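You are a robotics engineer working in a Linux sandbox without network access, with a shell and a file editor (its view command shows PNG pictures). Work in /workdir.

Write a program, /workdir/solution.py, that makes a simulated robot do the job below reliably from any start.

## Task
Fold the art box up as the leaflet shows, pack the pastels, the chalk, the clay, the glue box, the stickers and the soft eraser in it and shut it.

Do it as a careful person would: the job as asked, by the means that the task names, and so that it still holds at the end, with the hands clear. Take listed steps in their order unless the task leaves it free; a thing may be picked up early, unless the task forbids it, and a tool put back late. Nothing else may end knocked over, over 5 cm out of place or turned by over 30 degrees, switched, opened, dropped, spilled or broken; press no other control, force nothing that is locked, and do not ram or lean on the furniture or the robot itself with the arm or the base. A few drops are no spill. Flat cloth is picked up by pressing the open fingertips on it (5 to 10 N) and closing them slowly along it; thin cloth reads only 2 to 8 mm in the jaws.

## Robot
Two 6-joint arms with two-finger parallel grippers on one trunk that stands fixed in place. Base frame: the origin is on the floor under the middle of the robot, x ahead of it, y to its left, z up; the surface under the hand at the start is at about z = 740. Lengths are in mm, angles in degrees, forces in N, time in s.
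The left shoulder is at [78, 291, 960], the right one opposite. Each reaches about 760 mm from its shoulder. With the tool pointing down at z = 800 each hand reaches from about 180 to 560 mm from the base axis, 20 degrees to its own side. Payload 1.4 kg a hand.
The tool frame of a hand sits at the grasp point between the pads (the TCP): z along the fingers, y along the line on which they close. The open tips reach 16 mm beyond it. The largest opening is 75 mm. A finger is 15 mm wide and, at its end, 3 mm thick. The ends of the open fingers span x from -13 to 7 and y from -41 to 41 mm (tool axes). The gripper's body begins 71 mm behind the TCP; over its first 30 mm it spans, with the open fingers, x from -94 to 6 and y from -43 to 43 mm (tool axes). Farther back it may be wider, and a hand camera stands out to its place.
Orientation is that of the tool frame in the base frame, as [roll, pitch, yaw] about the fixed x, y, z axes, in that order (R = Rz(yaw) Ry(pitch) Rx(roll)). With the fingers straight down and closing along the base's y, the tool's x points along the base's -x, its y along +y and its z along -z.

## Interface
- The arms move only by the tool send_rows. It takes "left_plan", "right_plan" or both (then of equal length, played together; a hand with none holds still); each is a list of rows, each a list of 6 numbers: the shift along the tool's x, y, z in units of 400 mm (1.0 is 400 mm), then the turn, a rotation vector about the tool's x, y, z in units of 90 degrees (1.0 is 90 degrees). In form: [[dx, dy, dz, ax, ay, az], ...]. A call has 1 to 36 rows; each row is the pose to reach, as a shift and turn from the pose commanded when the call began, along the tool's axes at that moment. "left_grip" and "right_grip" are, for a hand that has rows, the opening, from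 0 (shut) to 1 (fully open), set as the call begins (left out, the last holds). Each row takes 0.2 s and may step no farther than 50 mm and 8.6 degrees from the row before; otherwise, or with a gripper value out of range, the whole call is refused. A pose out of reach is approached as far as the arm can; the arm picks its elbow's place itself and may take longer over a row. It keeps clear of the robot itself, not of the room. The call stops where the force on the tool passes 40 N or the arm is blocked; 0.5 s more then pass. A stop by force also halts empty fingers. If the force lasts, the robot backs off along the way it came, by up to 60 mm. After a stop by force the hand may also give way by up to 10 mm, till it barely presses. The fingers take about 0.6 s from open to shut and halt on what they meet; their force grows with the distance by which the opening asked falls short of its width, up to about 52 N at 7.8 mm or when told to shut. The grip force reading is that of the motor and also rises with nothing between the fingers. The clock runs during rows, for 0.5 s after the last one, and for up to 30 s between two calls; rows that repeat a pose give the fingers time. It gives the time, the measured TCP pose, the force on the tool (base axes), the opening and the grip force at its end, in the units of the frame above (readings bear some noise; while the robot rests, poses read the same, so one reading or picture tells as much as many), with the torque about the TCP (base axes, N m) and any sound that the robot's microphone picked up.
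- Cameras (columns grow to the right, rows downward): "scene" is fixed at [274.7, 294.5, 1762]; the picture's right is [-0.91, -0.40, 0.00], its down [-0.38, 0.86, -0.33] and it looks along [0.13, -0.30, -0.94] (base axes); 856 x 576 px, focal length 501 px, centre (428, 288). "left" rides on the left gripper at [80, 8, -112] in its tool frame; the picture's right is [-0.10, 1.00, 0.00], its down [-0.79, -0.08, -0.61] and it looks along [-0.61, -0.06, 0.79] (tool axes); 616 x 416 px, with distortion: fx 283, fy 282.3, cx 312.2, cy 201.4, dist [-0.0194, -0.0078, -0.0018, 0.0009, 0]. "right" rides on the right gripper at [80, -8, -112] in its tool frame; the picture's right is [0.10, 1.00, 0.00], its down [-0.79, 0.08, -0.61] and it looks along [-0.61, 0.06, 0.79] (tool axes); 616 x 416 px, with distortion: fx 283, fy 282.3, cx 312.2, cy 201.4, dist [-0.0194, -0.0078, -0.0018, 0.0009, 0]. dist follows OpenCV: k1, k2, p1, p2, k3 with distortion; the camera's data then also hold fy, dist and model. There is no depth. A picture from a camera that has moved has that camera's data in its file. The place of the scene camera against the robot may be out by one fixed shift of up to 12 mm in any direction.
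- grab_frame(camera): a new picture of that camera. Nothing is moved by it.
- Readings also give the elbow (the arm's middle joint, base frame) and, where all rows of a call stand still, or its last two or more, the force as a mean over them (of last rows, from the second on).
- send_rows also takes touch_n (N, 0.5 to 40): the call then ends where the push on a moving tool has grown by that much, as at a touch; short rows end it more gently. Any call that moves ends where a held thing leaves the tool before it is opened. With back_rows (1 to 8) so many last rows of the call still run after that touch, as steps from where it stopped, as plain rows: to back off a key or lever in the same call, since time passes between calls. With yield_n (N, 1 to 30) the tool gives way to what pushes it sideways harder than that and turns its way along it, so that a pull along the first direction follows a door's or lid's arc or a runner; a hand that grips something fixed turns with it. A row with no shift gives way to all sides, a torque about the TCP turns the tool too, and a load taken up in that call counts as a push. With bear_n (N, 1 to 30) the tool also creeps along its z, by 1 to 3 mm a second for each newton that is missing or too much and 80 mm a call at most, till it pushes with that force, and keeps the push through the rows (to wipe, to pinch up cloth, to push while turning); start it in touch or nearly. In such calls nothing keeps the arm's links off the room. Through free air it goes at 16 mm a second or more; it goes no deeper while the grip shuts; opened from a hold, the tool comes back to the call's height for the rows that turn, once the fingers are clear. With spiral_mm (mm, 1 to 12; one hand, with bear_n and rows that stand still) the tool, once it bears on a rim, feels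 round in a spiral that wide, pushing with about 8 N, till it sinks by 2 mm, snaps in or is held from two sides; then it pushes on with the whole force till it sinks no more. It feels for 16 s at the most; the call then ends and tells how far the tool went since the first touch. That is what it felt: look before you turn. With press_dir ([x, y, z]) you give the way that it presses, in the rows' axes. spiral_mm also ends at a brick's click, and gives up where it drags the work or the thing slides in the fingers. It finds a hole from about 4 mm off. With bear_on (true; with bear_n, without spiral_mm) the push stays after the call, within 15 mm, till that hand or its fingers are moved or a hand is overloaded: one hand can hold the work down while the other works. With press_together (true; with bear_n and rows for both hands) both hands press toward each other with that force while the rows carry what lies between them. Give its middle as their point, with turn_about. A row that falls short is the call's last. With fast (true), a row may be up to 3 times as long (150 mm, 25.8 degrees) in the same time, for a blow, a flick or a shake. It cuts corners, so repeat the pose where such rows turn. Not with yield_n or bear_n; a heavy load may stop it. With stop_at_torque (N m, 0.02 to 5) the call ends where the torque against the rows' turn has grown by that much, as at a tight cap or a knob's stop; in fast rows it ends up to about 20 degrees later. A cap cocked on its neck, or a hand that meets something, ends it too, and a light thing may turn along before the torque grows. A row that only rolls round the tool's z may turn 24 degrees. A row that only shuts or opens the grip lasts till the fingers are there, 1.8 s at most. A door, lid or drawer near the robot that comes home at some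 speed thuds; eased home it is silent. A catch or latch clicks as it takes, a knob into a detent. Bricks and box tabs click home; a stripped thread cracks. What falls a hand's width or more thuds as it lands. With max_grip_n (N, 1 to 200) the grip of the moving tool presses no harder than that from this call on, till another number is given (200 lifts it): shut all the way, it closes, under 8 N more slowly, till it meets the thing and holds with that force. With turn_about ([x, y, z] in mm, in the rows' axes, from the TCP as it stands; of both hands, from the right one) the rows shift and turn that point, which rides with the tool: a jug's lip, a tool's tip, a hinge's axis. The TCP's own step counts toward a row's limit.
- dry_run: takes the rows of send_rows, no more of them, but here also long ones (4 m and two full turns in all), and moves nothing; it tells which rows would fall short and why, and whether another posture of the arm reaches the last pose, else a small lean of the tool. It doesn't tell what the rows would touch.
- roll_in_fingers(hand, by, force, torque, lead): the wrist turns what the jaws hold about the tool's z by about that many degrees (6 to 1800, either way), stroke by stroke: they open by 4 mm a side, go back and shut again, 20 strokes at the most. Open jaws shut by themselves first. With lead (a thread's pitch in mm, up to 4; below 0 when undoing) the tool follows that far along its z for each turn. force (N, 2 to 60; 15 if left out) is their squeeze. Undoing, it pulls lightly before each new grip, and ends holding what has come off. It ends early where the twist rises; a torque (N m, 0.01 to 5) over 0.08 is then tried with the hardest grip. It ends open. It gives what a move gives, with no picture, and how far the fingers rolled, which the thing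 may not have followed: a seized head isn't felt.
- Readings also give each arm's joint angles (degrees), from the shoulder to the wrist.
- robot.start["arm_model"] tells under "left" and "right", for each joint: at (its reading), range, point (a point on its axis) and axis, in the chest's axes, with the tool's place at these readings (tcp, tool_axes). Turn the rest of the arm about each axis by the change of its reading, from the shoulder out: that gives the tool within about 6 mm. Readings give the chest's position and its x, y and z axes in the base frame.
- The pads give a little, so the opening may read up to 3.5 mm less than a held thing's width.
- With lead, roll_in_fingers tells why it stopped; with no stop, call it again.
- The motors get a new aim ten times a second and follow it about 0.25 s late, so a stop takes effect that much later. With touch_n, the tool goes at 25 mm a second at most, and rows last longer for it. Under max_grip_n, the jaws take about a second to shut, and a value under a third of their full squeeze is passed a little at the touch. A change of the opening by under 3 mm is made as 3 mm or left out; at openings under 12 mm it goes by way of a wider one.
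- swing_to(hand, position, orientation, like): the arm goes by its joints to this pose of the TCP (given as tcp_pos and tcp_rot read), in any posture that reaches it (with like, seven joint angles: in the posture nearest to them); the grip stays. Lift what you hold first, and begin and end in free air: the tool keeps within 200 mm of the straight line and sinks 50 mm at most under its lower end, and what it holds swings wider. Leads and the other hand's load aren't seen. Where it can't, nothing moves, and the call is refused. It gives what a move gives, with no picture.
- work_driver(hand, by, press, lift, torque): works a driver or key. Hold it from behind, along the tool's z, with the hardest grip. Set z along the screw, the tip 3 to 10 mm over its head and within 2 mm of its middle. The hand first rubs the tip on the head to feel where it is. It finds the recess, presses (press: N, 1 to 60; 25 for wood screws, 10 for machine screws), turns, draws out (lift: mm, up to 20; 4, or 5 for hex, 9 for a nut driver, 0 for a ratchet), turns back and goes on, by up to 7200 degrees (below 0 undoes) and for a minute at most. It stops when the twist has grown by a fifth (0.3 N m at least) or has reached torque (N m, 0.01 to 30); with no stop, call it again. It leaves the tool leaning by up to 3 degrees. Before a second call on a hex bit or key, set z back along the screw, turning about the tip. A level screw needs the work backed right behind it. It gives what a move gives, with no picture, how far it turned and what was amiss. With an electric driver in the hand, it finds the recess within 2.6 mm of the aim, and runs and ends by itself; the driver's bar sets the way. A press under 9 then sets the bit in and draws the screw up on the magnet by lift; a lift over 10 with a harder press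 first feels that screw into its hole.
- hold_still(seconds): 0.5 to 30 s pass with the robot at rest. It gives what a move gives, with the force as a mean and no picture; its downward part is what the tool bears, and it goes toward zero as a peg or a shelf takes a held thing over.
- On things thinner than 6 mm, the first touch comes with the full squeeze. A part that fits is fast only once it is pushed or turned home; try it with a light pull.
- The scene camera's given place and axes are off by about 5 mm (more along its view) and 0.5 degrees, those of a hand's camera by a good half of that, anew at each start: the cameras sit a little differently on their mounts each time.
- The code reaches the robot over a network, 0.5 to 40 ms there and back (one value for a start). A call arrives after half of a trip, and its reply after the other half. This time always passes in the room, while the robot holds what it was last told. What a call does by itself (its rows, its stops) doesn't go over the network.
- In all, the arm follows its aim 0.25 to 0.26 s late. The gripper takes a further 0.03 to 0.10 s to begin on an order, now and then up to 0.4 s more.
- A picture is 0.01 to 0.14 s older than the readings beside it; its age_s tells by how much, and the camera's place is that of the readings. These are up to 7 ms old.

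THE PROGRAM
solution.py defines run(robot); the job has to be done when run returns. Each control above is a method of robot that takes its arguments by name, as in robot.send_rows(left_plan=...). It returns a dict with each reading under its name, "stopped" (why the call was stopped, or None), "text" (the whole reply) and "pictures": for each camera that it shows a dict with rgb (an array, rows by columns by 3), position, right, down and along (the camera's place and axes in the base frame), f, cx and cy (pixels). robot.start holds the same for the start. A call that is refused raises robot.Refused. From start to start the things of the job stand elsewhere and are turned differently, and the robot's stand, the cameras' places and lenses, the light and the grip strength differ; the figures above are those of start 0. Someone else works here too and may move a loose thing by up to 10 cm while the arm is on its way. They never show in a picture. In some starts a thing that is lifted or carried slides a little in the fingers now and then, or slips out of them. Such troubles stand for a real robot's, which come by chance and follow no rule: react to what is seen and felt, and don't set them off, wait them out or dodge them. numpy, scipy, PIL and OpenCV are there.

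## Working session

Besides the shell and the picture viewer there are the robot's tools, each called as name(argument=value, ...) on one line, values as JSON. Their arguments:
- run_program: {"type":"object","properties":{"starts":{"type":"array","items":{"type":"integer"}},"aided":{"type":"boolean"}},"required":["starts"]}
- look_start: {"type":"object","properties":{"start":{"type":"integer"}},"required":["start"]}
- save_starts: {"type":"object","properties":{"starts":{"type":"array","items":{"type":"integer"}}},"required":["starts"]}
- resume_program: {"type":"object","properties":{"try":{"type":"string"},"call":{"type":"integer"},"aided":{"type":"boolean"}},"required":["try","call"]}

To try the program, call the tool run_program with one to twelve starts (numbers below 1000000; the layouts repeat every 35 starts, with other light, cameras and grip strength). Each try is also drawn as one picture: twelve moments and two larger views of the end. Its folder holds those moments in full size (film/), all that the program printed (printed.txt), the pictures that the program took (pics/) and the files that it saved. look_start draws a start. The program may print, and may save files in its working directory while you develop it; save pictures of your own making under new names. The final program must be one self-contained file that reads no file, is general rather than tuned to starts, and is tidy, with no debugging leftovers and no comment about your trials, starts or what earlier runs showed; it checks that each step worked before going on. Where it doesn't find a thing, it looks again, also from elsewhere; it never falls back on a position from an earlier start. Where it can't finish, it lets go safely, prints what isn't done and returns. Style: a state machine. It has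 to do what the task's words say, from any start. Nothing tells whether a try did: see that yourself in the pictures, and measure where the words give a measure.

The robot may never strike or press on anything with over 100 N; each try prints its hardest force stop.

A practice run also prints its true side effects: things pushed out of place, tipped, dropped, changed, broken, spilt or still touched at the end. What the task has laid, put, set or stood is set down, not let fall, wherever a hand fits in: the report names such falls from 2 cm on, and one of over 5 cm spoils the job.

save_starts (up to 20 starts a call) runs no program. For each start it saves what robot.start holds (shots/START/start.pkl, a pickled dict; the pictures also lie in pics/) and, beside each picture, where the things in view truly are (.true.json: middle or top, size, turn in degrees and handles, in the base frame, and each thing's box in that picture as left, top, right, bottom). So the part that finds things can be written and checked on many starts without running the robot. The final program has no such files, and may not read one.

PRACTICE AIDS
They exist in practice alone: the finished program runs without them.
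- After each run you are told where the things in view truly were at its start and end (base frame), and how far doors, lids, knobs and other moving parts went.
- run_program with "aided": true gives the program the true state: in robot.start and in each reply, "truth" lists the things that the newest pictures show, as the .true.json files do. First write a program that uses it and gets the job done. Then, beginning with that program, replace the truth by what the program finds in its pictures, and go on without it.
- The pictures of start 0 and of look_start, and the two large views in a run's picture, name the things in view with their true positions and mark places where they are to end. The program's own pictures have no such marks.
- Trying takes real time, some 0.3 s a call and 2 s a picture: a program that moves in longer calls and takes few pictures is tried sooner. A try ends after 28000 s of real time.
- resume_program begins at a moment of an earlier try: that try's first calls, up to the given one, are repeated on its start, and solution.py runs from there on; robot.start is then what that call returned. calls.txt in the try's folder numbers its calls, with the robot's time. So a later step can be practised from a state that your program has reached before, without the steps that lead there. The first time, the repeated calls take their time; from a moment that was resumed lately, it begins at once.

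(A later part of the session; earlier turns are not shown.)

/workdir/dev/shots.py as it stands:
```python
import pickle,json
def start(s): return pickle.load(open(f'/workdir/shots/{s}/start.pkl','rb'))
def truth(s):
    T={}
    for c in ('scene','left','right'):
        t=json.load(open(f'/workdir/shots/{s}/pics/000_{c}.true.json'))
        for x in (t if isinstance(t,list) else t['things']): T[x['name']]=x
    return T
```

```bash
cd /workdir/dev; python3 mk2.py -; cat ../solution.py; cat t.sh g.sh; du -sh ../runs/069_start0
```

```text
import sys; sys.path.insert(0,'/workdir/dev')
from harness2 import *
def run(robot): launch(robot,None)
# t.sh RUN N starts...: the last N log lines without traceback
r=$1; n=$2; shift; shift
for s in "$@"; do echo "--- $s"; grep -v -E '^( {4,}[^ >]|  File|Traceback|lib.Trouble)' /workdir/runs/${r}_start$s/log.txt | tail -$n | cut -c1-210; done
# g.sh RUN START: the log without noise
grep -v -E '^( {4,}[^ >]|  File|Traceback|lib.Trouble)' /workdir/runs/$1_start$2/log.txt | grep -v -E "^   >> \['stops so far: [0-9]+, the hardest at [0-9]+ N'\]" | sed -e "s/; the commanded pose is now the measured one//" -e "s/ (the readings are from after the stop)//" | cut -c1-${3:-200}
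424M	../runs/069_start0
```

run_program(starts=[2118,2120,2122,2125,2126,2129,2131,2132,2104,2107,2130,2133], aided=true)

```text
start 2118: the program ran to its end; ended at 875 s after 480 calls; force stops 0; side effects: none; picture: runs/075_start2118/film.png
truly, at the start (base frame, mm): art box middle [391.0, 58.0, 741.0], turned 0.0 degrees; pastels middle [464.0, 501.0, 748.0], turned 71.0 degrees; art box inside top [391.0, 59.0, 743.0], turned 0.0 degrees; chalk middle [658.0, 325.0, 750.0], turned -161.0 degrees; clay middle [620.0, 460.0, 749.0], turned 82.0 degrees; glue box middle [668.0, -281.0, 750.0], turned -37.0 degrees; stickers middle [513.0, -237.0, 750.0], turned -68.0 degrees; soft eraser middle [329.0, -288.0, 748.0], turned -168.0 degrees; art box wall top middle [391.0, -86.0, 741.0], turned to -0.0 degrees (shut 90.0, open 0.0); art box left front ear middle [263.0, -55.0, 741.0], turned to -0.0 degrees (shut 90.0, open 0.0); art box front wall middle [391.0, -56.0, 741.0], turned to -0.0 degrees (shut 90.0, open 0.0); art box inner wall middle [391.0, -115.0, 741.0], turned to -0.0 degrees (shut 90.0, open 0.0); art box left side middle [263.0, 58.0, 741.0], turned to 0.0 degrees (shut 90.0, open 0.0); art box right front ear middle [519.0, -55.0, 741.0], turned to -0.0 degrees (shut 90.0, open 0.0); art box lid flap middle [391.0, 382.0, 741.0], turned to 0.0 degrees (shut 90.0, open 0.0); art box right side middle [519.0, 57.0, 741.0], turned to 0.0 degrees (shut 90.0, open 0.0)
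truly, at the end (base frame, mm): art box middle [375.0, -39.0, 741.0], turned 10.0 degrees; art box wall top middle [390.0, -121.0, 795.0], turned to 76.9 degrees (shut 90.0, open 0.0); art box front wall middle [390.0, -124.0, 768.0], turned to 89.6 degrees (shut 90.0, open 0.0); art box inner wall middle [389.0, -117.0, 770.0], turned to 102.1 degrees (shut 90.0, open 0.0); art box lid flap middle [388.0, -113.0, 769.0], turned to 86.4 degrees (shut 90.0, open 0.0); art box back wall middle [360.0, 48.0, 768.0], turned to 87.7 degrees (shut 90.0, open 0.0); art box left side middle [275.0, -56.0, 768.0], turned to 89.7 degrees (shut 90.0, open 0.0); art box left lid wing middle [279.0, -52.0, 772.0], turned to 88.1 degrees (shut 90.0, open 0.0); art box lid middle [374.0, -32.0, 793.0], turned to 93.4 degrees (shut 90.0, open 0.0); art box right lid wing middle [471.0, -18.0, 772.0], turned to 88.1 degrees (shut 90.0, open 0.0); art box right side middle [476.0, -21.0, 768.0], turned to 89.7 degrees (shut 90.0, open 0.0)
truly, parts that move: art box wall top turns from 90 (shut) to 0 (open) degrees: -0 at the start, -0 to 91.4 on the way, 76.9 at the end; art box left front ear turns from 90 (shut) to 0 (open) degrees: -0 at the start, -77.7 to 144.9 on the way, 89.6 at the end; art box front wall turns from 90 (shut) to 0 (open) degrees: -0 at the start, -0 to 90.5 on the way, 89.6 at the end; art box inner wall turns from 90 (shut) to 0 (open) degrees: -0 at the start, -0 to 121.2 on the way, 102.1 at the end; art box left side turns from 90 (shut) to 0 (open) degrees: 0 at the start, 0 to 161 on the way, 89.7 at the end; art box right front ear turns from 90 (shut) to 0 (open) degrees: -0 at the start, -70.7 to 145.4 on the way, 89.6 at the end; art box lid flap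 turns from 90 (shut) to 0 (open) degrees: 0 at the start, -0.7 to 148.7 on the way, 86.4 at the end; art box right side turns from 90 (shut) to 0 (open) degrees: 0 at the start, 0 to 159.6 on the way, 89.7 at the end

start 2120: the program ran to its end; ended at 914 s after 482 calls; force stops 0; side effects: none; picture: runs/075_start2120/film.png
truly, at the start (base frame, mm): art box middle [421.0, -136.0, 741.0], turned -25.0 degrees; pastels middle [622.0, 241.0, 748.0], turned 16.0 degrees; art box inside top [422.0, -134.0, 743.0], turned -25.0 degrees; chalk middle [446.0, 326.0, 750.0], turned 128.0 degrees; clay middle [467.0, 427.0, 749.0], turned 37.0 degrees; glue box middle [300.0, -379.0, 750.0], turned 158.0 degrees; stickers middle [565.0, -382.0, 750.0], turned -81.0 degrees; soft eraser middle [365.0, -464.0, 748.0], turned 33.0 degrees; art box left front ear middle [258.0, -184.0, 741.0], turned to -0.0 degrees (shut 90.0, open 0.0); art box left side middle [305.0, -82.0, 741.0], turned to 0.0 degrees (shut 90.0, open 0.0); art box front wall middle [374.0, -238.0, 741.0], turned to -0.0 degrees (shut 90.0, open 0.0); art box wall top middle [361.0, -266.0, 741.0], turned to -0.0 degrees (shut 90.0, open 0.0); art box inner wall middle [349.0, -292.0, 741.0], turned to -0.0 degrees (shut 90.0, open 0.0); art box left back ear middle [352.0, 20.0, 741.0], turned to 0.0 degrees (shut 90.0, open 0.0); art box back wall middle [469.0, -33.0, 741.0], turned to -0.0 degrees (shut 90.0, open 0.0); art box right front ear middle [491.0, -291.0, 741.0], turned to -0.0 degrees (shut 90.0, open 0.0)
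truly, at the end (base frame, mm): art box inside top [375.0, -62.0, 743.0], turned 10.0 degrees; art box wall top middle [389.0, -145.0, 795.0], turned to 81.2 degrees (shut 90.0, open 0.0); art box front wall middle [390.0, -149.0, 768.0], turned to 89.5 degrees (shut 90.0, open 0.0); art box inner wall middle [389.0, -142.0, 769.0], turned to 97.9 degrees (shut 90.0, open 0.0); art box lid flap middle [388.0, -137.0, 766.0], turned to 85.4 degrees (shut 90.0, open 0.0); art box left side middle [275.0, -80.0, 768.0], turned to 89.7 degrees (shut 90.0, open 0.0); art box left lid wing middle [278.0, -76.0, 770.0], turned to 88.1 degrees (shut 90.0, open 0.0); art box lid middle [374.0, -56.0, 791.0], turned to 94.4 degrees (shut 90.0, open 0.0); art box back wall middle [360.0, 23.0, 768.0], turned to 87.9 degrees (shut 90.0, open 0.0); art box right lid wing middle [471.0, -42.0, 770.0], turned to 88.4 degrees (shut 90.0, open 0.0); art box right side middle [475.0, -46.0, 768.0], turned to 89.7 degrees (shut 90.0, open 0.0)
truly, parts that move: art box left front ear turns from 90 (shut) to 0 (open) degrees: -0 at the start, -77.1 to 145.2 on the way, 89.6 at the end; art box left side turns from 90 (shut) to 0 (open) degrees: 0 at the start, 0 to 160.8 on the way, 89.7 at the end; art box front wall turns from 90 (shut) to 0 (open) degrees: -0 at the start, -0 to 90.5 on the way, 89.5 at the end; art box wall top turns from 90 (shut) to 0 (open) degrees: -0 at the start, -0 to 96.5 on the way, 81.2 at the end; art box inner wall turns from 90 (shut) to 0 (open) degrees: -0 at the start, -0 to 119.2 on the way, 97.9 at the end; art box left back ear turns from 90 (shut) to 0 (open) degrees: 0 at the start, -77.1 to 172 on the way, 89.7 at the end; art box back wall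 turns from 90 (shut) to 0 (open) degrees: -0 at the start, -2 to 90.5 on the way, 87.9 at the end; art box right front ear turns from 90 (shut) to 0 (open) degrees: -0 at the start, -51.2 to 145.3 on the way, 89.6 at the end

start 2122: the program ran to its end; ended at 979 s after 515 calls; force stops 0; side effects: none; picture: runs/075_start2122/film.png
truly, at the start (base frame, mm): art box middle [367.0, -99.0, 741.0], turned 20.0 degrees; pastels middle [367.0, 368.0, 748.0], turned 18.0 degrees; art box inside top [366.0, -98.0, 743.0], turned 20.0 degrees; chalk middle [525.0, 301.0, 750.0], turned 177.0 degrees; clay middle [529.0, 175.0, 749.0], turned -174.0 degrees; glue box middle [310.0, -465.0, 750.0], turned 67.0 degrees; stickers middle [540.0, -366.0, 750.0], turned 8.0 degrees; soft eraser middle [444.0, -350.0, 748.0], turned -148.0 degrees; art box left front ear middle [285.0, -249.0, 741.0], turned to -0.0 degrees (shut 90.0, open 0.0); art box front wall middle [406.0, -206.0, 741.0], turned to -0.0 degrees (shut 90.0, open 0.0); art box wall top middle [416.0, -234.0, 741.0], turned to -0.0 degrees (shut 90.0, open 0.0); art box inner wall middle [426.0, -261.0, 741.0], turned to -0.0 degrees (shut 90.0, open 0.0); art box left side middle [246.0, -144.0, 741.0], turned to 0.0 degrees (shut 90.0, open 0.0); art box right front ear middle [526.0, -161.0, 741.0], turned to -0.0 degrees (shut 90.0, open 0.0); art box left back ear middle [208.0, -38.0, 741.0], turned to 0.0 degrees (shut 90.0, open 0.0); art box back wall middle [327.0, 7.0, 741.0], turned to -0.0 degrees (shut 90.0, open 0.0)
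truly, at the end (base frame, mm): art box wall top middle [387.0, -123.0, 795.0], turned to 78.0 degrees (shut 90.0, open 0.0); art box front wall middle [387.0, -126.0, 768.0], turned to 89.6 degrees (shut 90.0, open 0.0); art box inner wall middle [386.0, -119.0, 770.0], turned to 101.0 degrees (shut 90.0, open 0.0); art box lid flap middle [385.0, -114.0, 767.0], turned to 85.8 degrees (shut 90.0, open 0.0); art box left side middle [272.0, -59.0, 768.0], turned to 89.7 degrees (shut 90.0, open 0.0); art box left lid wing middle [275.0, -54.0, 771.0], turned to 88.4 degrees (shut 90.0, open 0.0); art box lid middle [370.0, -33.0, 792.0], turned to 94.0 degrees (shut 90.0, open 0.0); art box back wall middle [356.0, 46.0, 768.0], turned to 87.7 degrees (shut 90.0, open 0.0); art box right lid wing middle [467.0, -19.0, 771.0], turned to 88.3 degrees (shut 90.0, open 0.0); art box right side middle [472.0, -22.0, 768.0], turned to 89.7 degrees (shut 90.0, open 0.0)
truly, parts that move: art box left front ear turns from 90 (shut) to 0 (open) degrees: -0 at the start, -78.4 to 145.6 on the way, 89.6 at the end; art box front wall turns from 90 (shut) to 0 (open) degrees: -0 at the start, -0 to 90.5 on the way, 89.6 at the end; art box wall top turns from 90 (shut) to 0 (open) degrees: -0 at the start, -0 to 94.1 on the way, 78 at the end; art box inner wall turns from 90 (shut) to 0 (open) degrees: -0 at the start, -0 to 120.3 on the way, 101 at the end; art box left side turns from 90 (shut) to 0 (open) degrees: 0 at the start, 0 to 161.2 on the way, 89.7 at the end; art box right front ear turns from 90 (shut) to 0 (open) degrees: -0 at the start, -74.8 to 145.3 on the way, 89.6 at the end; art box left back ear turns from 90 (shut) to 0 (open) degrees: 0 at the start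, -78.3 to 172 on the way, 89.5 at the end; art box back wall turns from 90 (shut) to 0 (open) degrees: -0 at the start, -0.2 to 90.5 on the way, 87.7 at the end

start 2125: the program ran to its end; ended at 909 s after 489 calls; force stops 0; side effects: none; picture: runs/075_start2125/film.png
truly, at the start (base frame, mm): art box middle [461.0, -111.0, 741.0], turned 0.0 degrees; pastels middle [312.0, 308.0, 748.0], turned 93.0 degrees; art box inside top [461.0, -110.0, 743.0], turned 0.0 degrees; chalk middle [594.0, 296.0, 750.0], turned -97.0 degrees; clay middle [423.0, 337.0, 749.0], turned -167.0 degrees; glue box middle [413.0, -396.0, 750.0], turned 1.0 degrees; stickers middle [310.0, -307.0, 750.0], turned -9.0 degrees; soft eraser middle [554.0, -418.0, 748.0], turned -25.0 degrees; art box left lid wing middle [345.0, 114.0, 741.0], turned to 0.0 degrees (shut 90.0, open 0.0); art box left side middle [333.0, -110.0, 741.0], turned to 0.0 degrees (shut 90.0, open 0.0); art box left front ear middle [332.0, -223.0, 741.0], turned to -0.0 degrees (shut 90.0, open 0.0); art box left back ear middle [334.0, 2.0, 741.0], turned to 0.0 degrees (shut 90.0, open 0.0); art box front wall middle [460.0, -225.0, 741.0], turned to -0.0 degrees (shut 90.0, open 0.0); art box wall top middle [460.0, -255.0, 741.0], turned to -0.0 degrees (shut 90.0, open 0.0); art box lid middle [463.0, 110.0, 741.0], turned to 0.0 degrees (shut 90.0, open 0.0); art box inner wall middle [460.0, -284.0, 741.0], turned to -0.0 degrees (shut 90.0, open 0.0)
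truly, at the end (base frame, mm): art box middle [378.0, -84.0, 741.0], turned 10.0 degrees; art box wall top middle [392.0, -166.0, 795.0], turned to 86.9 degrees (shut 90.0, open 0.0); art box front wall middle [392.0, -169.0, 768.0], turned to 89.5 degrees (shut 90.0, open 0.0); art box inner wall middle [391.0, -162.0, 769.0], turned to 92.4 degrees (shut 90.0, open 0.0); art box lid flap middle [390.0, -158.0, 768.0], turned to 86.1 degrees (shut 90.0, open 0.0); art box left side middle [277.0, -101.0, 768.0], turned to 89.7 degrees (shut 90.0, open 0.0); art box left lid wing middle [281.0, -96.0, 772.0], turned to 88.0 degrees (shut 90.0, open 0.0); art box lid middle [376.0, -77.0, 792.0], turned to 93.7 degrees (shut 90.0, open 0.0); art box right lid wing middle [473.0, -63.0, 772.0], turned to 88.3 degrees (shut 90.0, open 0.0); art box right side middle [478.0, -67.0, 768.0], turned to 89.7 degrees (shut 90.0, open 0.0); art box back wall middle [363.0, 3.0, 768.0], turned to 87.7 degrees (shut 90.0, open 0.0)
truly, parts that move: art box left lid wing turns from 90 (shut) to 0 (open) degrees: 0 at the start, 0 to 149.5 on the way, 88 at the end; art box left side turns from 90 (shut) to 0 (open) degrees: 0 at the start, 0 to 161 on the way, 89.7 at the end; art box left front ear turns from 90 (shut) to 0 (open) degrees: -0 at the start, -77.8 to 145.1 on the way, 89.6 at the end; art box left back ear turns from 90 (shut) to 0 (open) degrees: 0 at the start, -77.7 to 172 on the way, 89.5 at the end; art box front wall turns from 90 (shut) to 0 (open) degrees: -0 at the start, -0 to 90.5 on the way, 89.5 at the end; art box wall top turns from 90 (shut) to 0 (open) degrees: -0 at the start, -0 to 97.5 on the way, 86.9 at the end; art box lid turns from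 90 (shut) to 0 (open) degrees: 0 at the start, -0.9 to 94.6 on the way, 93.7 at the end; art box inner wall turns from 90 (shut) to 0 (open) degrees: -0 at the start, -0 to 120.3 on the way, 92.4 at the end

start 2126: the program ran to its end; ended at 897 s after 471 calls; force stops 0; side effects: none; picture: runs/075_start2126/film.png
truly, at the start (base frame, mm): art box middle [413.0, -97.0, 741.0], turned 5.0 degrees; pastels middle [298.0, 365.0, 748.0], turned 45.0 degrees; art box inside top [413.0, -96.0, 743.0], turned 5.0 degrees; chalk middle [516.0, 477.0, 750.0], turned 159.0 degrees; clay middle [406.0, 323.0, 749.0], turned -13.0 degrees; glue box middle [300.0, -426.0, 750.0], turned -148.0 degrees; stickers middle [551.0, -339.0, 750.0], turned -114.0 degrees; soft eraser middle [462.0, -436.0, 748.0], turned 178.0 degrees; art box left side middle [286.0, -108.0, 741.0], turned to 0.0 degrees (shut 90.0, open 0.0); art box left lid wing middle [277.0, 116.0, 741.0], turned to 0.0 degrees (shut 90.0, open 0.0); art box left front ear middle [295.0, -220.0, 741.0], turned to -0.0 degrees (shut 90.0, open 0.0); art box lid middle [394.0, 123.0, 741.0], turned to 0.0 degrees (shut 90.0, open 0.0); art box front wall middle [423.0, -210.0, 741.0], turned to -0.0 degrees (shut 90.0, open 0.0); art box left back ear middle [276.0, 4.0, 741.0], turned to 0.0 degrees (shut 90.0, open 0.0); art box lid flap middle [385.0, 226.0, 741.0], turned to 0.0 degrees (shut 90.0, open 0.0); art box wall top middle [426.0, -240.0, 741.0], turned to -0.0 degrees (shut 90.0, open 0.0)
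truly, at the end (base frame, mm): art box inside top [373.0, -37.0, 743.0], turned 10.0 degrees; art box wall top middle [388.0, -120.0, 795.0], turned to 80.3 degrees (shut 90.0, open 0.0); art box front wall middle [389.0, -124.0, 768.0], turned to 89.6 degrees (shut 90.0, open 0.0); art box inner wall middle [387.0, -117.0, 770.0], turned to 98.9 degrees (shut 90.0, open 0.0); art box lid flap middle [387.0, -112.0, 767.0], turned to 85.6 degrees (shut 90.0, open 0.0); art box back wall middle [358.0, 48.0, 768.0], turned to 87.7 degrees (shut 90.0, open 0.0); art box left side middle [273.0, -56.0, 768.0], turned to 89.7 degrees (shut 90.0, open 0.0); art box left lid wing middle [276.0, -51.0, 771.0], turned to 88.1 degrees (shut 90.0, open 0.0); art box lid middle [372.0, -31.0, 792.0], turned to 94.3 degrees (shut 90.0, open 0.0); art box right lid wing middle [468.0, -16.0, 771.0], turned to 88.4 degrees (shut 90.0, open 0.0); art box right side middle [473.0, -20.0, 768.0], turned to 89.7 degrees (shut 90.0, open 0.0)
truly, parts that move: art box left side turns from 90 (shut) to 0 (open) degrees: 0 at the start, 0 to 160.9 on the way, 89.7 at the end; art box left lid wing turns from 90 (shut) to 0 (open) degrees: 0 at the start, -0.1 to 149.7 on the way, 88.1 at the end; art box left front ear turns from 90 (shut) to 0 (open) degrees: -0 at the start, -77.5 to 145.2 on the way, 89.6 at the end; art box lid turns from 90 (shut) to 0 (open) degrees: 0 at the start, -0.9 to 94.6 on the way, 94.3 at the end; art box front wall turns from 90 (shut) to 0 (open) degrees: -0 at the start, -0 to 90.5 on the way, 89.6 at the end; art box left back ear turns from 90 (shut) to 0 (open) degrees: 0 at the start, -77.4 to 172 on the way, 89.5 at the end; art box lid flap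 turns from 90 (shut) to 0 (open) degrees: 0 at the start, -6.7 to 149.3 on the way, 85.6 at the end; art box wall top turns from 90 (shut) to 0 (open) degrees: -0 at the start, -0 to 96.7 on the way, 80.3 at the end

start 2129: the program ran to its end; ended at 906 s after 506 calls; force stops 0; side effects: none; picture: runs/075_start2129/film.png
truly, at the start (base frame, mm): art box middle [463.0, -37.0, 741.0], turned 22.0 degrees; pastels middle [392.0, 411.0, 748.0], turned 6.0 degrees; art box inside top [463.0, -36.0, 743.0], turned 22.0 degrees; chalk middle [503.0, 341.0, 750.0], turned 148.0 degrees; clay middle [614.0, 285.0, 749.0], turned 37.0 degrees; glue box middle [420.0, -359.0, 750.0], turned -107.0 degrees; stickers middle [533.0, -353.0, 750.0], turned 56.0 degrees; soft eraser middle [644.0, -244.0, 748.0], turned -68.0 degrees; art box left side middle [344.0, -85.0, 741.0], turned to 0.0 degrees (shut 90.0, open 0.0); art box left front ear middle [387.0, -190.0, 741.0], turned to -0.0 degrees (shut 90.0, open 0.0); art box left back ear middle [302.0, 19.0, 741.0], turned to 0.0 degrees (shut 90.0, open 0.0); art box lid flap middle [341.0, 264.0, 741.0], turned to 0.0 degrees (shut 90.0, open 0.0); art box front wall middle [506.0, -142.0, 741.0], turned to -0.0 degrees (shut 90.0, open 0.0); art box wall top middle [517.0, -170.0, 741.0], turned to -0.0 degrees (shut 90.0, open 0.0); art box inner wall middle [528.0, -197.0, 741.0], turned to -0.0 degrees (shut 90.0, open 0.0); art box back wall middle [421.0, 68.0, 741.0], turned to -0.0 degrees (shut 90.0, open 0.0)
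truly, at the end (base frame, mm): art box middle [398.0, -40.0, 741.0], turned 9.0 degrees; art box wall top middle [412.0, -122.0, 795.0], turned to 78.0 degrees (shut 90.0, open 0.0); art box front wall middle [412.0, -126.0, 768.0], turned to 89.6 degrees (shut 90.0, open 0.0); art box inner wall middle [411.0, -119.0, 770.0], turned to 101.1 degrees (shut 90.0, open 0.0); art box lid flap middle [411.0, -114.0, 771.0], turned to 86.9 degrees (shut 90.0, open 0.0); art box left side middle [298.0, -57.0, 768.0], turned to 89.5 degrees (shut 90.0, open 0.0); art box left lid wing middle [301.0, -52.0, 773.0], turned to 88.1 degrees (shut 90.0, open 0.0); art box back wall middle [384.0, 47.0, 768.0], turned to 87.6 degrees (shut 90.0, open 0.0); art box lid middle [397.0, -33.0, 794.0], turned to 92.9 degrees (shut 90.0, open 0.0); art box right lid wing middle [494.0, -20.0, 773.0], turned to 88.4 degrees (shut 90.0, open 0.0); art box right side middle [498.0, -23.0, 768.0], turned to 89.5 degrees (shut 90.0, open 0.0)
truly, parts that move: art box left side turns from 90 (shut) to 0 (open) degrees: 0 at the start, -1.2 to 160.9 on the way, 89.5 at the end; art box left front ear turns from 90 (shut) to 0 (open) degrees: -0 at the start, -77.3 to 144.8 on the way, 89.6 at the end; art box left back ear turns from 90 (shut) to 0 (open) degrees: 0 at the start, -77.3 to 172 on the way, 89.5 at the end; art box lid flap turns from 90 (shut) to 0 (open) degrees: 0 at the start, -0.5 to 149.7 on the way, 86.9 at the end; art box front wall turns from 90 (shut) to 0 (open) degrees: -0 at the start, -0 to 90.5 on the way, 89.6 at the end; art box wall top turns from 90 (shut) to 0 (open) degrees: -0 at the start, -0 to 93.8 on the way, 78 at the end; art box inner wall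 turns from 90 (shut) to 0 (open) degrees: -0 at the start, -0 to 120 on the way, 101.1 at the end; art box back wall turns from 90 (shut) to 0 (open) degrees: -0 at the start, -0.2 to 90.5 on the way, 87.6 at the end

start 2131: the program ran to its end; ended at 911 s after 494 calls; force stops 0; side effects: none; picture: runs/075_start2131/film.png
truly, at the start (base frame, mm): art box middle [499.0, -80.0, 741.0], turned -20.0 degrees; pastels middle [372.0, 261.0, 748.0], turned 56.0 degrees; art box inside top [500.0, -78.0, 743.0], turned -20.0 degrees; chalk middle [472.0, 391.0, 750.0], turned 72.0 degrees; clay middle [684.0, 344.0, 749.0], turned 87.0 degrees; glue box middle [371.0, -305.0, 750.0], turned -22.0 degrees; stickers middle [537.0, -365.0, 750.0], turned -28.0 degrees; soft eraser middle [463.0, -440.0, 748.0], turned -165.0 degrees; art box left front ear middle [340.0, -142.0, 741.0], turned to -0.0 degrees (shut 90.0, open 0.0); art box left side middle [379.0, -36.0, 741.0], turned to 0.0 degrees (shut 90.0, open 0.0); art box wall top middle [450.0, -214.0, 741.0], turned to -0.0 degrees (shut 90.0, open 0.0); art box inner wall middle [440.0, -242.0, 741.0], turned to -0.0 degrees (shut 90.0, open 0.0); art box front wall middle [460.0, -186.0, 741.0], turned to -0.0 degrees (shut 90.0, open 0.0); art box left back ear middle [417.0, 70.0, 741.0], turned to 0.0 degrees (shut 90.0, open 0.0); art box right front ear middle [581.0, -229.0, 741.0], turned to -0.0 degrees (shut 90.0, open 0.0); art box back wall middle [538.0, 27.0, 741.0], turned to -0.0 degrees (shut 90.0, open 0.0)
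truly, at the end (base frame, mm): art box wall top middle [410.0, -120.0, 795.0], turned to 77.4 degrees (shut 90.0, open 0.0); art box front wall middle [411.0, -124.0, 768.0], turned to 89.6 degrees (shut 90.0, open 0.0); art box inner wall middle [410.0, -117.0, 770.0], turned to 101.7 degrees (shut 90.0, open 0.0); art box lid flap middle [409.0, -112.0, 769.0], turned to 86.2 degrees (shut 90.0, open 0.0); art box left side middle [297.0, -54.0, 768.0], turned to 89.7 degrees (shut 90.0, open 0.0); art box left lid wing middle [301.0, -49.0, 772.0], turned to 90.6 degrees (shut 90.0, open 0.0); art box back wall middle [383.0, 49.0, 768.0], turned to 87.7 degrees (shut 90.0, open 0.0); art box lid middle [396.0, -31.0, 793.0], turned to 93.6 degrees (shut 90.0, open 0.0); art box right lid wing middle [493.0, -18.0, 772.0], turned to 88.3 degrees (shut 90.0, open 0.0); art box right side middle [497.0, -22.0, 768.0], turned to 89.7 degrees (shut 90.0, open 0.0)
truly, parts that move: art box left front ear turns from 90 (shut) to 0 (open) degrees: -0 at the start, -77.8 to 145 on the way, 89.6 at the end; art box left side turns from 90 (shut) to 0 (open) degrees: 0 at the start, 0 to 161 on the way, 89.7 at the end; art box wall top turns from 90 (shut) to 0 (open) degrees: -0 at the start, -0 to 91.5 on the way, 77.4 at the end; art box inner wall turns from 90 (shut) to 0 (open) degrees: -0 at the start, -0 to 120.3 on the way, 101.7 at the end; art box front wall turns from 90 (shut) to 0 (open) degrees: -0 at the start, -0 to 90.5 on the way, 89.6 at the end; art box left back ear turns from 90 (shut) to 0 (open) degrees: 0 at the start, -77.7 to 172 on the way, 89.5 at the end; art box right front ear turns from 90 (shut) to 0 (open) degrees: -0 at the start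, -73.8 to 145.7 on the way, 89.6 at the end; art box back wall turns from 90 (shut) to 0 (open) degrees: -0 at the start, -0.3 to 90.5 on the way, 87.7 at the end

start 2132: the program ran to its end; ended at 981 s after 521 calls; force stops 0; side effects: none; picture: runs/075_start2132/film.png
truly, at the start (base frame, mm): art box middle [430.0, 37.0, 741.0], turned 26.0 degrees; pastels middle [371.0, 458.0, 748.0], turned 115.0 degrees; art box inside top [430.0, 39.0, 743.0], turned 26.0 degrees; chalk middle [594.0, 517.0, 750.0], turned 32.0 degrees; clay middle [584.0, 346.0, 749.0], turned -151.0 degrees; glue box middle [372.0, -308.0, 750.0], turned -78.0 degrees; stickers middle [313.0, -214.0, 750.0], turned 101.0 degrees; soft eraser middle [454.0, -322.0, 748.0], turned 64.0 degrees; art box left front ear middle [364.0, -120.0, 741.0], turned to -0.0 degrees (shut 90.0, open 0.0); art box left side middle [315.0, -18.0, 741.0], turned to 0.0 degrees (shut 90.0, open 0.0); art box front wall middle [479.0, -65.0, 741.0], turned to -0.0 degrees (shut 90.0, open 0.0); art box wall top middle [492.0, -92.0, 741.0], turned to -0.0 degrees (shut 90.0, open 0.0); art box inner wall middle [505.0, -118.0, 741.0], turned to -0.0 degrees (shut 90.0, open 0.0); art box left back ear middle [266.0, 83.0, 741.0], turned to 0.0 degrees (shut 90.0, open 0.0); art box lid flap middle [290.0, 330.0, 741.0], turned to 0.0 degrees (shut 90.0, open 0.0); art box back wall middle [381.0, 139.0, 741.0], turned to -0.0 degrees (shut 90.0, open 0.0)
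truly, at the end (base frame, mm): art box wall top middle [386.0, -118.0, 795.0], turned to 83.1 degrees (shut 90.0, open 0.0); art box front wall middle [387.0, -121.0, 768.0], turned to 89.5 degrees (shut 90.0, open 0.0); art box inner wall middle [386.0, -114.0, 769.0], turned to 96.1 degrees (shut 90.0, open 0.0); art box lid flap middle [385.0, -109.0, 766.0], turned to 85.3 degrees (shut 90.0, open 0.0); art box back wall middle [358.0, 51.0, 768.0], turned to 87.8 degrees (shut 90.0, open 0.0); art box left side middle [273.0, -52.0, 768.0], turned to 89.7 degrees (shut 90.0, open 0.0); art box left lid wing middle [276.0, -47.0, 770.0], turned to 88.1 degrees (shut 90.0, open 0.0); art box lid middle [372.0, -28.0, 791.0], turned to 94.5 degrees (shut 90.0, open 0.0); art box right lid wing middle [468.0, -15.0, 770.0], turned to 88.6 degrees (shut 90.0, open 0.0); art box right side middle [473.0, -19.0, 768.0], turned to 89.7 degrees (shut 90.0, open 0.0)
truly, parts that move: art box left front ear turns from 90 (shut) to 0 (open) degrees: -0 at the start, -78.3 to 145 on the way, 89.6 at the end; art box left side turns from 90 (shut) to 0 (open) degrees: 0 at the start, 0 to 161.2 on the way, 89.7 at the end; art box front wall turns from 90 (shut) to 0 (open) degrees: -0 at the start, -0 to 90.5 on the way, 89.5 at the end; art box wall top turns from 90 (shut) to 0 (open) degrees: -0 at the start, -0 to 97.3 on the way, 83.1 at the end; art box inner wall turns from 90 (shut) to 0 (open) degrees: -0 at the start, -0 to 121 on the way, 96.1 at the end; art box left back ear turns from 90 (shut) to 0 (open) degrees: 0 at the start, -78.3 to 172 on the way, 89.6 at the end; art box lid flap turns from 90 (shut) to 0 (open) degrees: 0 at the start, -0.1 to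 149.3 on the way, 85.3 at the end; art box back wall turns from 90 (shut) to 0 (open) degrees: -0 at the start, -0.2 to 90.5 on the way, 87.8 at the end

start 2104: the program ran to its end; ended at 679 s after 345 calls; force stops 0; side effects: none; picture: runs/075_start2104/film.png
truly, at the start (base frame, mm): art box middle [420.0, -366.0, 741.0], turned -38.0 degrees; pastels middle [653.0, 64.0, 748.0], turned 143.0 degrees; art box inside top [421.0, -365.0, 743.0], turned -38.0 degrees; chalk middle [702.0, -84.0, 750.0], turned 128.0 degrees; clay middle [505.0, 8.0, 749.0], turned -29.0 degrees; glue box middle [88.0, -512.0, 750.0], turned -110.0 degrees; stickers middle [216.0, -611.0, 750.0], turned -5.0 degrees; soft eraser middle [337.0, -622.0, 748.0], turned -35.0 degrees; art box left front ear middle [250.0, -377.0, 741.0], turned to -0.0 degrees (shut 90.0, open 0.0); art box left side middle [319.0, -288.0, 741.0], turned to 0.0 degrees (shut 90.0, open 0.0); art box front wall middle [351.0, -456.0, 741.0], turned to -0.0 degrees (shut 90.0, open 0.0); art box wall top middle [333.0, -480.0, 741.0], turned to -0.0 degrees (shut 90.0, open 0.0); art box inner wall middle [315.0, -503.0, 741.0], turned to -0.0 degrees (shut 90.0, open 0.0); art box left back ear middle [388.0, -199.0, 741.0], turned to 0.0 degrees (shut 90.0, open 0.0); art box right front ear middle [453.0, -534.0, 741.0], turned to -0.0 degrees (shut 90.0, open 0.0); art box back wall middle [489.0, -277.0, 741.0], turned to -0.0 degrees (shut 90.0, open 0.0)
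truly, at the end (base frame, mm): art box middle [395.0, -177.0, 742.0], turned -2.0 degrees; pastels middle [653.0, 64.0, 748.0], turned 143.0 degrees; art box inside top [395.0, -175.0, 743.0], turned -2.0 degrees; chalk middle [702.0, -84.0, 750.0], turned 128.0 degrees; glue box middle [88.0, -512.0, 750.0], turned -110.0 degrees; soft eraser middle [337.0, -622.0, 748.0], turned -35.0 degrees; art box left front ear middle [270.0, -280.0, 766.0], turned to -37.6 degrees (shut 90.0, open 0.0); art box wall top middle [391.0, -320.0, 742.0], turned to 0.1 degrees (shut 90.0, open 0.0); art box inner wall middle [390.0, -349.0, 742.0], turned to -0.0 degrees (shut 90.0, open 0.0); art box front wall middle [392.0, -290.0, 742.0], turned to -0.0 degrees (shut 90.0, open 0.0); art box right front ear middle [466.0, -264.0, 769.0], turned to 85.3 degrees (shut 90.0, open 0.0); art box left side middle [291.0, -174.0, 768.0], turned to 84.6 degrees (shut 90.0, open 0.0); art box lid flap middle [403.0, 148.0, 741.0], turned to 0.1 degrees (shut 90.0, open 0.0); art box right side middle [497.0, -179.0, 768.0], turned to 88.2 degrees (shut 90.0, open 0.0); art box left back ear middle [276.0, -67.0, 766.0], turned to -37.6 degrees (shut 90.0, open 0.0); art box left lid wing middle [283.0, 51.0, 742.0], turned to 0.0 degrees (shut 90.0, open 0.0)
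truly, parts that move: art box left front ear turns from 90 (shut) to 0 (open) degrees: -0 at the start, -77.8 to -0 on the way, -37.6 at the end; art box left side turns from 90 (shut) to 0 (open) degrees: 0 at the start, 0 to 161.1 on the way, 84.6 at the end; art box front wall turns from 90 (shut) to 0 (open) degrees: -0 at the start, -0 to 2.4 on the way, -0 at the end; art box wall top turns from 90 (shut) to 0 (open) degrees: -0 at the start, -0 to 0.1 on the way, 0.1 at the end; art box inner wall turns from 90 (shut) to 0 (open) degrees: -0 at the start, -0 to -0 on the way, -0 at the end; art box left back ear turns from 90 (shut) to 0 (open) degrees: 0 at the start, -77.7 to 0 on the way, -37.6 at the end; art box right front ear turns from 90 (shut) to 0 (open) degrees: -0 at the start, -51.1 to 145.6 on the way, 85.3 at the end; art box back wall turns from 90 (shut) to 0 (open) degrees: -0 at the start, -0.6 to 9.7 on the way, 0 at the end

start 2107: the program ran to its end; ended at 1438 s after 817 calls; force stops 4, the hardest at 45 N; side effects: none; picture: runs/075_start2107/film.png
truly, at the start (base frame, mm): art box middle [358.0, -341.0, 741.0], turned -66.0 degrees; pastels middle [771.0, -144.0, 748.0], turned -113.0 degrees; art box inside top [360.0, -340.0, 743.0], turned -66.0 degrees; chalk middle [713.0, 35.0, 750.0], turned -68.0 degrees; clay middle [643.0, -70.0, 749.0], turned -38.0 degrees; glue box middle [379.0, -687.0, 750.0], turned -41.0 degrees; stickers middle [67.0, -482.0, 750.0], turned 125.0 degrees; soft eraser middle [321.0, -582.0, 748.0], turned 133.0 degrees; art box right front ear middle [307.0, -503.0, 741.0], turned to -0.0 degrees (shut 90.0, open 0.0); art box inner wall middle [200.0, -410.0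, 741.0], turned to -0.0 degrees (shut 90.0, open 0.0); art box wall top middle [227.0, -399.0, 741.0], turned to -0.0 degrees (shut 90.0, open 0.0); art box front wall middle [255.0, -387.0, 741.0], turned to -0.0 degrees (shut 90.0, open 0.0); art box right side middle [410.0, -458.0, 741.0], turned to 0.0 degrees (shut 90.0, open 0.0); art box left front ear middle [204.0, -269.0, 741.0], turned to -0.0 degrees (shut 90.0, open 0.0); art box right back ear middle [513.0, -413.0, 741.0], turned to 0.0 degrees (shut 90.0, open 0.0)
truly, at the end (base frame, mm): art box middle [396.0, -155.0, 741.0], turned 1.0 degrees; art box wall top middle [398.0, -239.0, 795.0], turned to 84.1 degrees (shut 90.0, open 0.0); art box back wall middle [394.0, -68.0, 768.0], turned to 87.7 degrees (shut 90.0, open 0.0); art box left front ear middle [326.0, -241.0, 768.0], turned to 89.6 degrees (shut 90.0, open 0.0); art box left back ear middle [322.0, -74.0, 768.0], turned to 89.5 degrees (shut 90.0, open 0.0); art box front wall middle [398.0, -242.0, 768.0], turned to 89.5 degrees (shut 90.0, open 0.0); art box inner wall middle [398.0, -235.0, 769.0], turned to 95.1 degrees (shut 90.0, open 0.0); art box lid middle [396.0, -148.0, 791.0], turned to 94.5 degrees (shut 90.0, open 0.0); art box lid flap middle [398.0, -230.0, 766.0], turned to 85.3 degrees (shut 90.0, open 0.0); art box left side middle [295.0, -158.0, 768.0], turned to 89.7 degrees (shut 90.0, open 0.0); art box left lid wing middle [299.0, -153.0, 771.0], turned to 90.3 degrees (shut 90.0, open 0.0); art box right side middle [498.0, -153.0, 768.0], turned to 89.7 degrees (shut 90.0, open 0.0); art kit leaflet middle [653.0, -582.0, 873.0], turned -136.0 degrees
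truly, parts that move: art box right front ear turns from 90 (shut) to 0 (open) degrees: -0 at the start, -75.1 to 145.6 on the way, 89.6 at the end; art box inner wall turns from 90 (shut) to 0 (open) degrees: -0 at the start, -0 to 119.9 on the way, 95.1 at the end; art box wall top turns from 90 (shut) to 0 (open) degrees: -0 at the start, -0 to 97.6 on the way, 84.1 at the end; art box front wall turns from 90 (shut) to 0 (open) degrees: -0 at the start, -0 to 90.5 on the way, 89.5 at the end; art box right side turns from 90 (shut) to 0 (open) degrees: 0 at the start, 0 to 160.3 on the way, 89.7 at the end; art box left front ear turns from 90 (shut) to 0 (open) degrees: -0 at the start, -78.6 to 145 on the way, 89.6 at the end; art box right back ear turns from 90 (shut) to 0 (open) degrees: 0 at the start, -75.1 to 172 on the way, 90.2 at the end; art box left side turns from 90 (shut) to 0 (open) degrees: 0 at the start, -0.1 to 161.2 on the way, 89.7 at the end

start 2130: the program ran to its end; ended at 1021 s after 578 calls; force stops 0; side effects: none; picture: runs/075_start2130/film.png
truly, at the start (base frame, mm): art box middle [480.0, 93.0, 741.0], turned 180.0 degrees; pastels middle [323.0, 320.0, 748.0], turned 72.0 degrees; art box inside top [480.0, 91.0, 743.0], turned 180.0 degrees; chalk middle [426.0, 375.0, 750.0], turned -2.0 degrees; clay middle [690.0, 363.0, 749.0], turned -121.0 degrees; glue box middle [331.0, -416.0, 750.0], turned 100.0 degrees; stickers middle [627.0, -324.0, 750.0], turned 29.0 degrees; soft eraser middle [475.0, -385.0, 748.0], turned -62.0 degrees; art box right lid wing middle [361.0, -132.0, 741.0], turned to 0.0 degrees (shut 90.0, open 0.0); art box right back ear middle [351.0, -19.0, 741.0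], turned to 0.0 degrees (shut 90.0, open 0.0); art box lid middle [479.0, -128.0, 741.0], turned to 0.0 degrees (shut 90.0, open 0.0); art box back wall middle [479.0, -20.0, 741.0], turned to -0.0 degrees (shut 90.0, open 0.0); art box lid flap middle [479.0, -232.0, 741.0], turned to 0.0 degrees (shut 90.0, open 0.0); art box right side middle [352.0, 93.0, 741.0], turned to 0.0 degrees (shut 90.0, open 0.0); art box left lid wing middle [597.0, -132.0, 741.0], turned to 0.0 degrees (shut 90.0, open 0.0); art box right front ear middle [352.0, 206.0, 741.0], turned to -0.0 degrees (shut 90.0, open 0.0)
truly, at the end (base frame, mm): art box middle [377.0, 39.0, 741.0], turned 171.0 degrees; art box wall top middle [389.0, 122.0, 795.0], turned to 76.8 degrees (shut 90.0, open 0.0); art box front wall middle [390.0, 125.0, 768.0], turned to 89.6 degrees (shut 90.0, open 0.0); art box inner wall middle [389.0, 118.0, 770.0], turned to 102.2 degrees (shut 90.0, open 0.0); art box right side middle [276.0, 55.0, 768.0], turned to 89.7 degrees (shut 90.0, open 0.0); art box right lid wing middle [279.0, 50.0, 770.0], turned to 88.1 degrees (shut 90.0, open 0.0); art box lid middle [375.0, 32.0, 791.0], turned to 94.6 degrees (shut 90.0, open 0.0); art box back wall middle [363.0, -47.0, 768.0], turned to 87.7 degrees (shut 90.0, open 0.0); art box right back ear middle [292.0, -32.0, 768.0], turned to 89.5 degrees (shut 90.0, open 0.0); art box left side middle [477.0, 24.0, 768.0], turned to 89.7 degrees (shut 90.0, open 0.0)
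truly, parts that move: art box right lid wing turns from 90 (shut) to 0 (open) degrees: 0 at the start, 0 to 149.6 on the way, 88.1 at the end; art box right back ear turns from 90 (shut) to 0 (open) degrees: 0 at the start, -78.1 to 172 on the way, 89.5 at the end; art box lid turns from 90 (shut) to 0 (open) degrees: 0 at the start, -1.1 to 94.6 on the way, 94.6 at the end; art box back wall turns from 90 (shut) to 0 (open) degrees: -0 at the start, -2.1 to 90.5 on the way, 87.7 at the end; art box lid flap turns from 90 (shut) to 0 (open) degrees: 0 at the start, -1.1 to 148.5 on the way, 85.3 at the end; art box right side turns from 90 (shut) to 0 (open) degrees: 0 at the start, 0 to 161.1 on the way, 89.7 at the end; art box left lid wing turns from 90 (shut) to 0 (open) degrees: 0 at the start, -0.1 to 150.5 on the way, 88.3 at the end; art box right front ear turns from 90 (shut) to 0 (open) degrees: -0 at the start, -78.1 to 144.8 on the way, 89.6 at the end

start 2133: the program ran to its end; ended at 1039 s after 546 calls; force stops 0; side effects: none; picture: runs/075_start2133/film.png
truly, at the start (base frame, mm): art box middle [446.0, -127.0, 741.0], turned 4.0 degrees; pastels middle [627.0, 258.0, 748.0], turned 50.0 degrees; art box inside top [446.0, -125.0, 743.0], turned 4.0 degrees; chalk middle [398.0, 320.0, 750.0], turned 151.0 degrees; clay middle [621.0, 105.0, 749.0], turned -114.0 degrees; glue box middle [327.0, -363.0, 750.0], turned 5.0 degrees; stickers middle [618.0, -517.0, 750.0], turned -19.0 degrees; soft eraser middle [505.0, -418.0, 748.0], turned 90.0 degrees; art box left front ear middle [327.0, -249.0, 741.0], turned to -0.0 degrees (shut 90.0, open 0.0); art box left side middle [318.0, -137.0, 741.0], turned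 to 0.0 degrees (shut 90.0, open 0.0); art box front wall middle [455.0, -240.0, 741.0], turned to -0.0 degrees (shut 90.0, open 0.0); art box wall top middle [457.0, -270.0, 741.0], turned to -0.0 degrees (shut 90.0, open 0.0); art box inner wall middle [460.0, -299.0, 741.0], turned to -0.0 degrees (shut 90.0, open 0.0); art box left back ear middle [310.0, -25.0, 741.0], turned to 0.0 degrees (shut 90.0, open 0.0); art box back wall middle [437.0, -14.0, 741.0], turned to -0.0 degrees (shut 90.0, open 0.0); art box right front ear middle [582.0, -229.0, 741.0], turned to -0.0 degrees (shut 90.0, open 0.0)
truly, at the end (base frame, mm): art box wall top middle [387.0, -142.0, 795.0], turned to 83.6 degrees (shut 90.0, open 0.0); art box front wall middle [387.0, -145.0, 768.0], turned to 89.5 degrees (shut 90.0, open 0.0); art box inner wall middle [386.0, -138.0, 769.0], turned to 95.6 degrees (shut 90.0, open 0.0); art box lid flap middle [385.0, -134.0, 767.0], turned to 85.6 degrees (shut 90.0, open 0.0); art box left side middle [273.0, -76.0, 768.0], turned to 89.8 degrees (shut 90.0, open 0.0); art box left lid wing middle [276.0, -71.0, 771.0], turned to 88.1 degrees (shut 90.0, open 0.0); art box lid middle [372.0, -52.0, 792.0], turned to 94.2 degrees (shut 90.0, open 0.0); art box back wall middle [359.0, 27.0, 768.0], turned to 87.7 degrees (shut 90.0, open 0.0); art box right lid wing middle [469.0, -40.0, 771.0], turned to 88.3 degrees (shut 90.0, open 0.0); art box right side middle [474.0, -43.0, 768.0], turned to 89.7 degrees (shut 90.0, open 0.0)
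truly, parts that move: art box left front ear turns from 90 (shut) to 0 (open) degrees: -0 at the start, -78.3 to 144.8 on the way, 89.6 at the end; art box left side turns from 90 (shut) to 0 (open) degrees: 0 at the start, 0 to 161.1 on the way, 89.8 at the end; art box front wall turns from 90 (shut) to 0 (open) degrees: -0 at the start, -0 to 90.5 on the way, 89.5 at the end; art box wall top turns from 90 (shut) to 0 (open) degrees: -0 at the start, -0 to 97 on the way, 83.6 at the end; art box inner wall turns from 90 (shut) to 0 (open) degrees: -0 at the start, -0 to 120.3 on the way, 95.6 at the end; art box left back ear turns from 90 (shut) to 0 (open) degrees: 0 at the start, -78.2 to 172 on the way, 90.2 at the end; art box back wall turns from 90 (shut) to 0 (open) degrees: -0 at the start, -2 to 90.5 on the way, 87.7 at the end; art box right front ear turns from 90 (shut) to 0 (open) degrees: -0 at the start, -61.7 to 146 on the way, 89.6 at the end
```

```bash
cd /workdir; grep -H "PRINT" runs/075_*/log.txt | grep -v "folded up, packed" | sed 's#runs/075_start##; s#/log.txt:PRINT##' | cut -c1-170; echo; sh dev/g.sh 075 2104 170 | grep -v "^  \(found\|pick\|at\|lifted\|put\)" | tail -62
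```

```text
2104 front_ears: a pose is out of reach of the right arm
2104 front_ears: a pose is out of reach of the right arm
2104 front_ears: a pose is out of reach of the right arm
2104 front_ears: a pose is out of reach of the right arm
2104 front_ears: a pose is out of reach of the right arm
2104 front_ears: a pose is out of reach of the right arm
2107 pack: an arm was stopped in row 3 (left hand): the force on the tool passed its limit at 40 N (the readings are from after the stop); the commanded pose is now the m
2107 pack: an arm was stopped in row 6 (left hand): the force on the tool passed its limit at 41 N (the readings are from after the stop); the commanded pose is now the m
2107 pack: an arm was stopped in row 6 (left hand): the force on the tool passed its limit at 42 N (the readings are from after the stop); the commanded pose is now the m
2107 pack: an arm was stopped in row 6 (left hand): the force on the tool passed its limit at 45 N (the readings are from after the stop); the commanded pose is now the m
2107 check_lid: a pose is out of reach of the left arm
2107 fold_flap: the left hand cannot reach its work
2122 back_ears: a move fell short
2130 pack: an arm was stopped in row 30 (right hand): the held thing left the tool; the commanded pose is now the measured one

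plan -8 (array([ 396., -178.]), -3)
SNAP 11 look 0.80 [ 388. -176.] -3 err [0.6 1.8 0.1] tilt 0 
PRINT front_ears: a pose is out of reach of the right arm
== recover at call 214, 416 s, cpu 0.9
  OFF left [16.7  3.1] call 220 [ 46.6  48.7  92.3   7.   73.7 -40.9] [ 46.8  49.1  92.7   9.2  73.5 -40.8]
SNAP 12 far_front_ear near_front_ear 0.86 [ 388. -177.] -3 err [0.7 0.4 0.1] tilt 0 ffe=87 nfe=-39
SNAP 13 far_front_ear near_front_ear 0.85 [ 387. -177.] -3 err [ 0.1  0.2 -0. ] tilt 0 ffe=88 nfe=-37
  evidence [[51.0, 70.0], [28.0, 35.0]]
== front_ears at call 227, 433 s, cpu 0.7
plan -3 (array([ 401., -189.]), -3)
  OFF left [149.8  24. ] call 235 [ 46.4  51.4  87.2  13.9  71.4 -43.5] [ 46.9  60.3  92.   24.   74.1 -43.1]
SNAP 14 look 0.81 [ 392. -185.] -4 err [-0.9  0.7  0.1] tilt 0 
PRINT front_ears: a pose is out of reach of the right arm
== recover at call 235, 459 s, cpu 0.9
SNAP 15 far_front_ear near_front_ear 0.85 [ 393. -185.] -4 err [0.6 0.5 0. ] tilt 0 ffe=89/85 nfe=-40
SNAP 16 far_front_ear near_front_ear 0.83 [ 392. -185.] -4 err [-0.3  0.5 -0. ] tilt 0 ffe=88 nfe=-36
  evidence [[50.0, 70.0], [28.0, 35.0]]
== front_ears at call 247, 478 s, cpu 0.9
plan -3 (array([ 399., -197.]), -4)
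  OFF left [151.2  23.9] call 255 [ 46.8  52.1  85.5  15.   71.2 -42.8] [ 47.5  61.3  90.2  24.9  74.2 -43. ]
SNAP 17 look 0.81 [ 393. -190.] -4 err [-1.4  0.5 -0.3] tilt 0 
PRINT front_ears: a pose is out of reach of the right arm
== recover at call 255, 504 s, cpu 1.1
  OFF left [16.2  2.9] call 260 [ 46.4  51.3  85.3  13.1  71.5 -42.6] [ 46.8  52.   85.5  15.   71.2 -42.8]
SNAP 18 far_front_ear near_front_ear 0.86 [ 394. -189.] -4 err [0.7 0.6 0.3] tilt 0 ffe=89/85 nfe=-40
SNAP 19 far_front_ear near_front_ear 0.83 [ 393. -189.] -4 err [-0.2  0.3  0.1] tilt 0 ffe=88 nfe=-37
  evidence [[51.0, 70.0], [28.0, 35.0]]
== front_ears at call 267, 522 s, cpu 1.0
plan -3 (array([ 400., -201.]), -4)
  OFF left [148.6  23.5] call 275 [ 47.1  53.   84.1  15.9  70.7 -42.6] [ 47.7  62.2  88.6  25.7  74.2 -43. ]
SNAP 20 look 0.70 [ 396. -196.] -5 err [ 0.1 -0.7 -0.3] tilt 0 
PRINT front_ears: a pose is out of reach of the right arm
== recover at call 275, 548 s, cpu 1.2
  OFF left [17.4  3.2] call 280 [ 46.6  51.9  84.2  13.5  70.9 -42.5] [ 47.1  52.9  84.   15.9  70.7 -42.5]
SNAP 21 far_front_ear near_front_ear 0.85 [ 395. -194.] -4 err [0.5 0.5 0.2] tilt 0 ffe=89/85 nfe=-36
SNAP 22 far_front_ear near_front_ear 0.83 [ 395. -194.] -4 err [-0.1  0.5  0.2] tilt 0 ffe=88 nfe=-36
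  evidence [[50.0, 70.0], [28.0, 35.0]]
== front_ears at call 287, 567 s, cpu 1.0
plan -2 (array([ 402., -206.]), -4)
  OFF left [62.5  5.8] call 294 [ 47.   53.1  82.1  15.8  70.2 -43.2] [ 48.2  59.   83.5  14.1  72.4 -44.1]
  OFF left [151.2  23.4] call 295 [ 46.9  53.9  81.9  17.4  70.5 -42. ] [ 47.9  63.1  86.9  26.6  74.1 -43. ]
SNAP 23 look 0.73 [ 395. -199.] -5 err [-0.4 -0.1 -0.3] tilt 0 
PRINT front_ears: a pose is out of reach of the right arm
== recover at call 295, 593 s, cpu 1.3
SNAP 24 far_front_ear near_front_ear 0.87 [ 396. -199.] -5 err [0.7 0.5 0.1] tilt 0 ffe=88/85 nfe=-36
SNAP 25 far_front_ear near_front_ear 0.82 [ 396. -199.] -5 err [0.6 0.6 0. ] tilt 0 ffe=88 nfe=-37
  evidence [[51.0, 70.0], [25.0, 35.0]]
== front_ears at call 307, 610 s, cpu 1.0
  poked: l tip [ 62.  116.8   4.1] err [-4.7  6.2  0.6] [1.2 1.1 0. ] F [-1.6  2.1 11.9] w 0.0
  poked: r tip [  -2.8 -115.9    1. ] err [-0.9  0.  -0.4] [ 0.1  0.2 -0.1] F [-0.   0.3 10.9] w 0.0
  drawn: l tip [ 39.2 162.9   3.8] err [0.7 1.7 0.7] [ 0.  -0.4 -0. ] F [ 3.  -3.1  9.3] w 0.0
  drawn: r tip [ -7.3 -70.6   1.4] err [0.1 0.  0. ] [-0.1 -0.2 -0.2] F [ 0.7 -3.  10.9] w 0.0
SNAP 26 look 0.82 [ 387. -164.] 0 err [ 1.1 -0.2  0. ] tilt 0 
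plan -1 (array([ 401., -176.]), 0)
SNAP 27 look 0.81 [ 394. -175.] -1 err [-0.7  0.5 -0.1] tilt 0 ffe=88/85
PRINT front_ears: a pose is out of reach of the right arm
== recover at call 330, 663 s, cpu 2.1
  OFF left [16.   3.2] call 335 [ 46.4  48.2  93.5   6.   74.4 -41.9] [ 46.7  48.8  93.5   8.4  74.1 -41.7]
SNAP 28 far_front_ear near_front_ear 0.87 [ 394. -174.] -1 err [ 0.7  0.2 -0. ] tilt 0 ffe=88/85 nfe=-38
SNAP 29 far_front_ear near_front_ear 0.87 [ 393. -174.] -1 err [ 0.2  0.1 -0.1] tilt 0 ffe=88/85 nfe=-36
  evidence [[49.0, 70.0], [27.0, 34.0]]
== front_ears at call 342, 678 s, cpu 1.1
```

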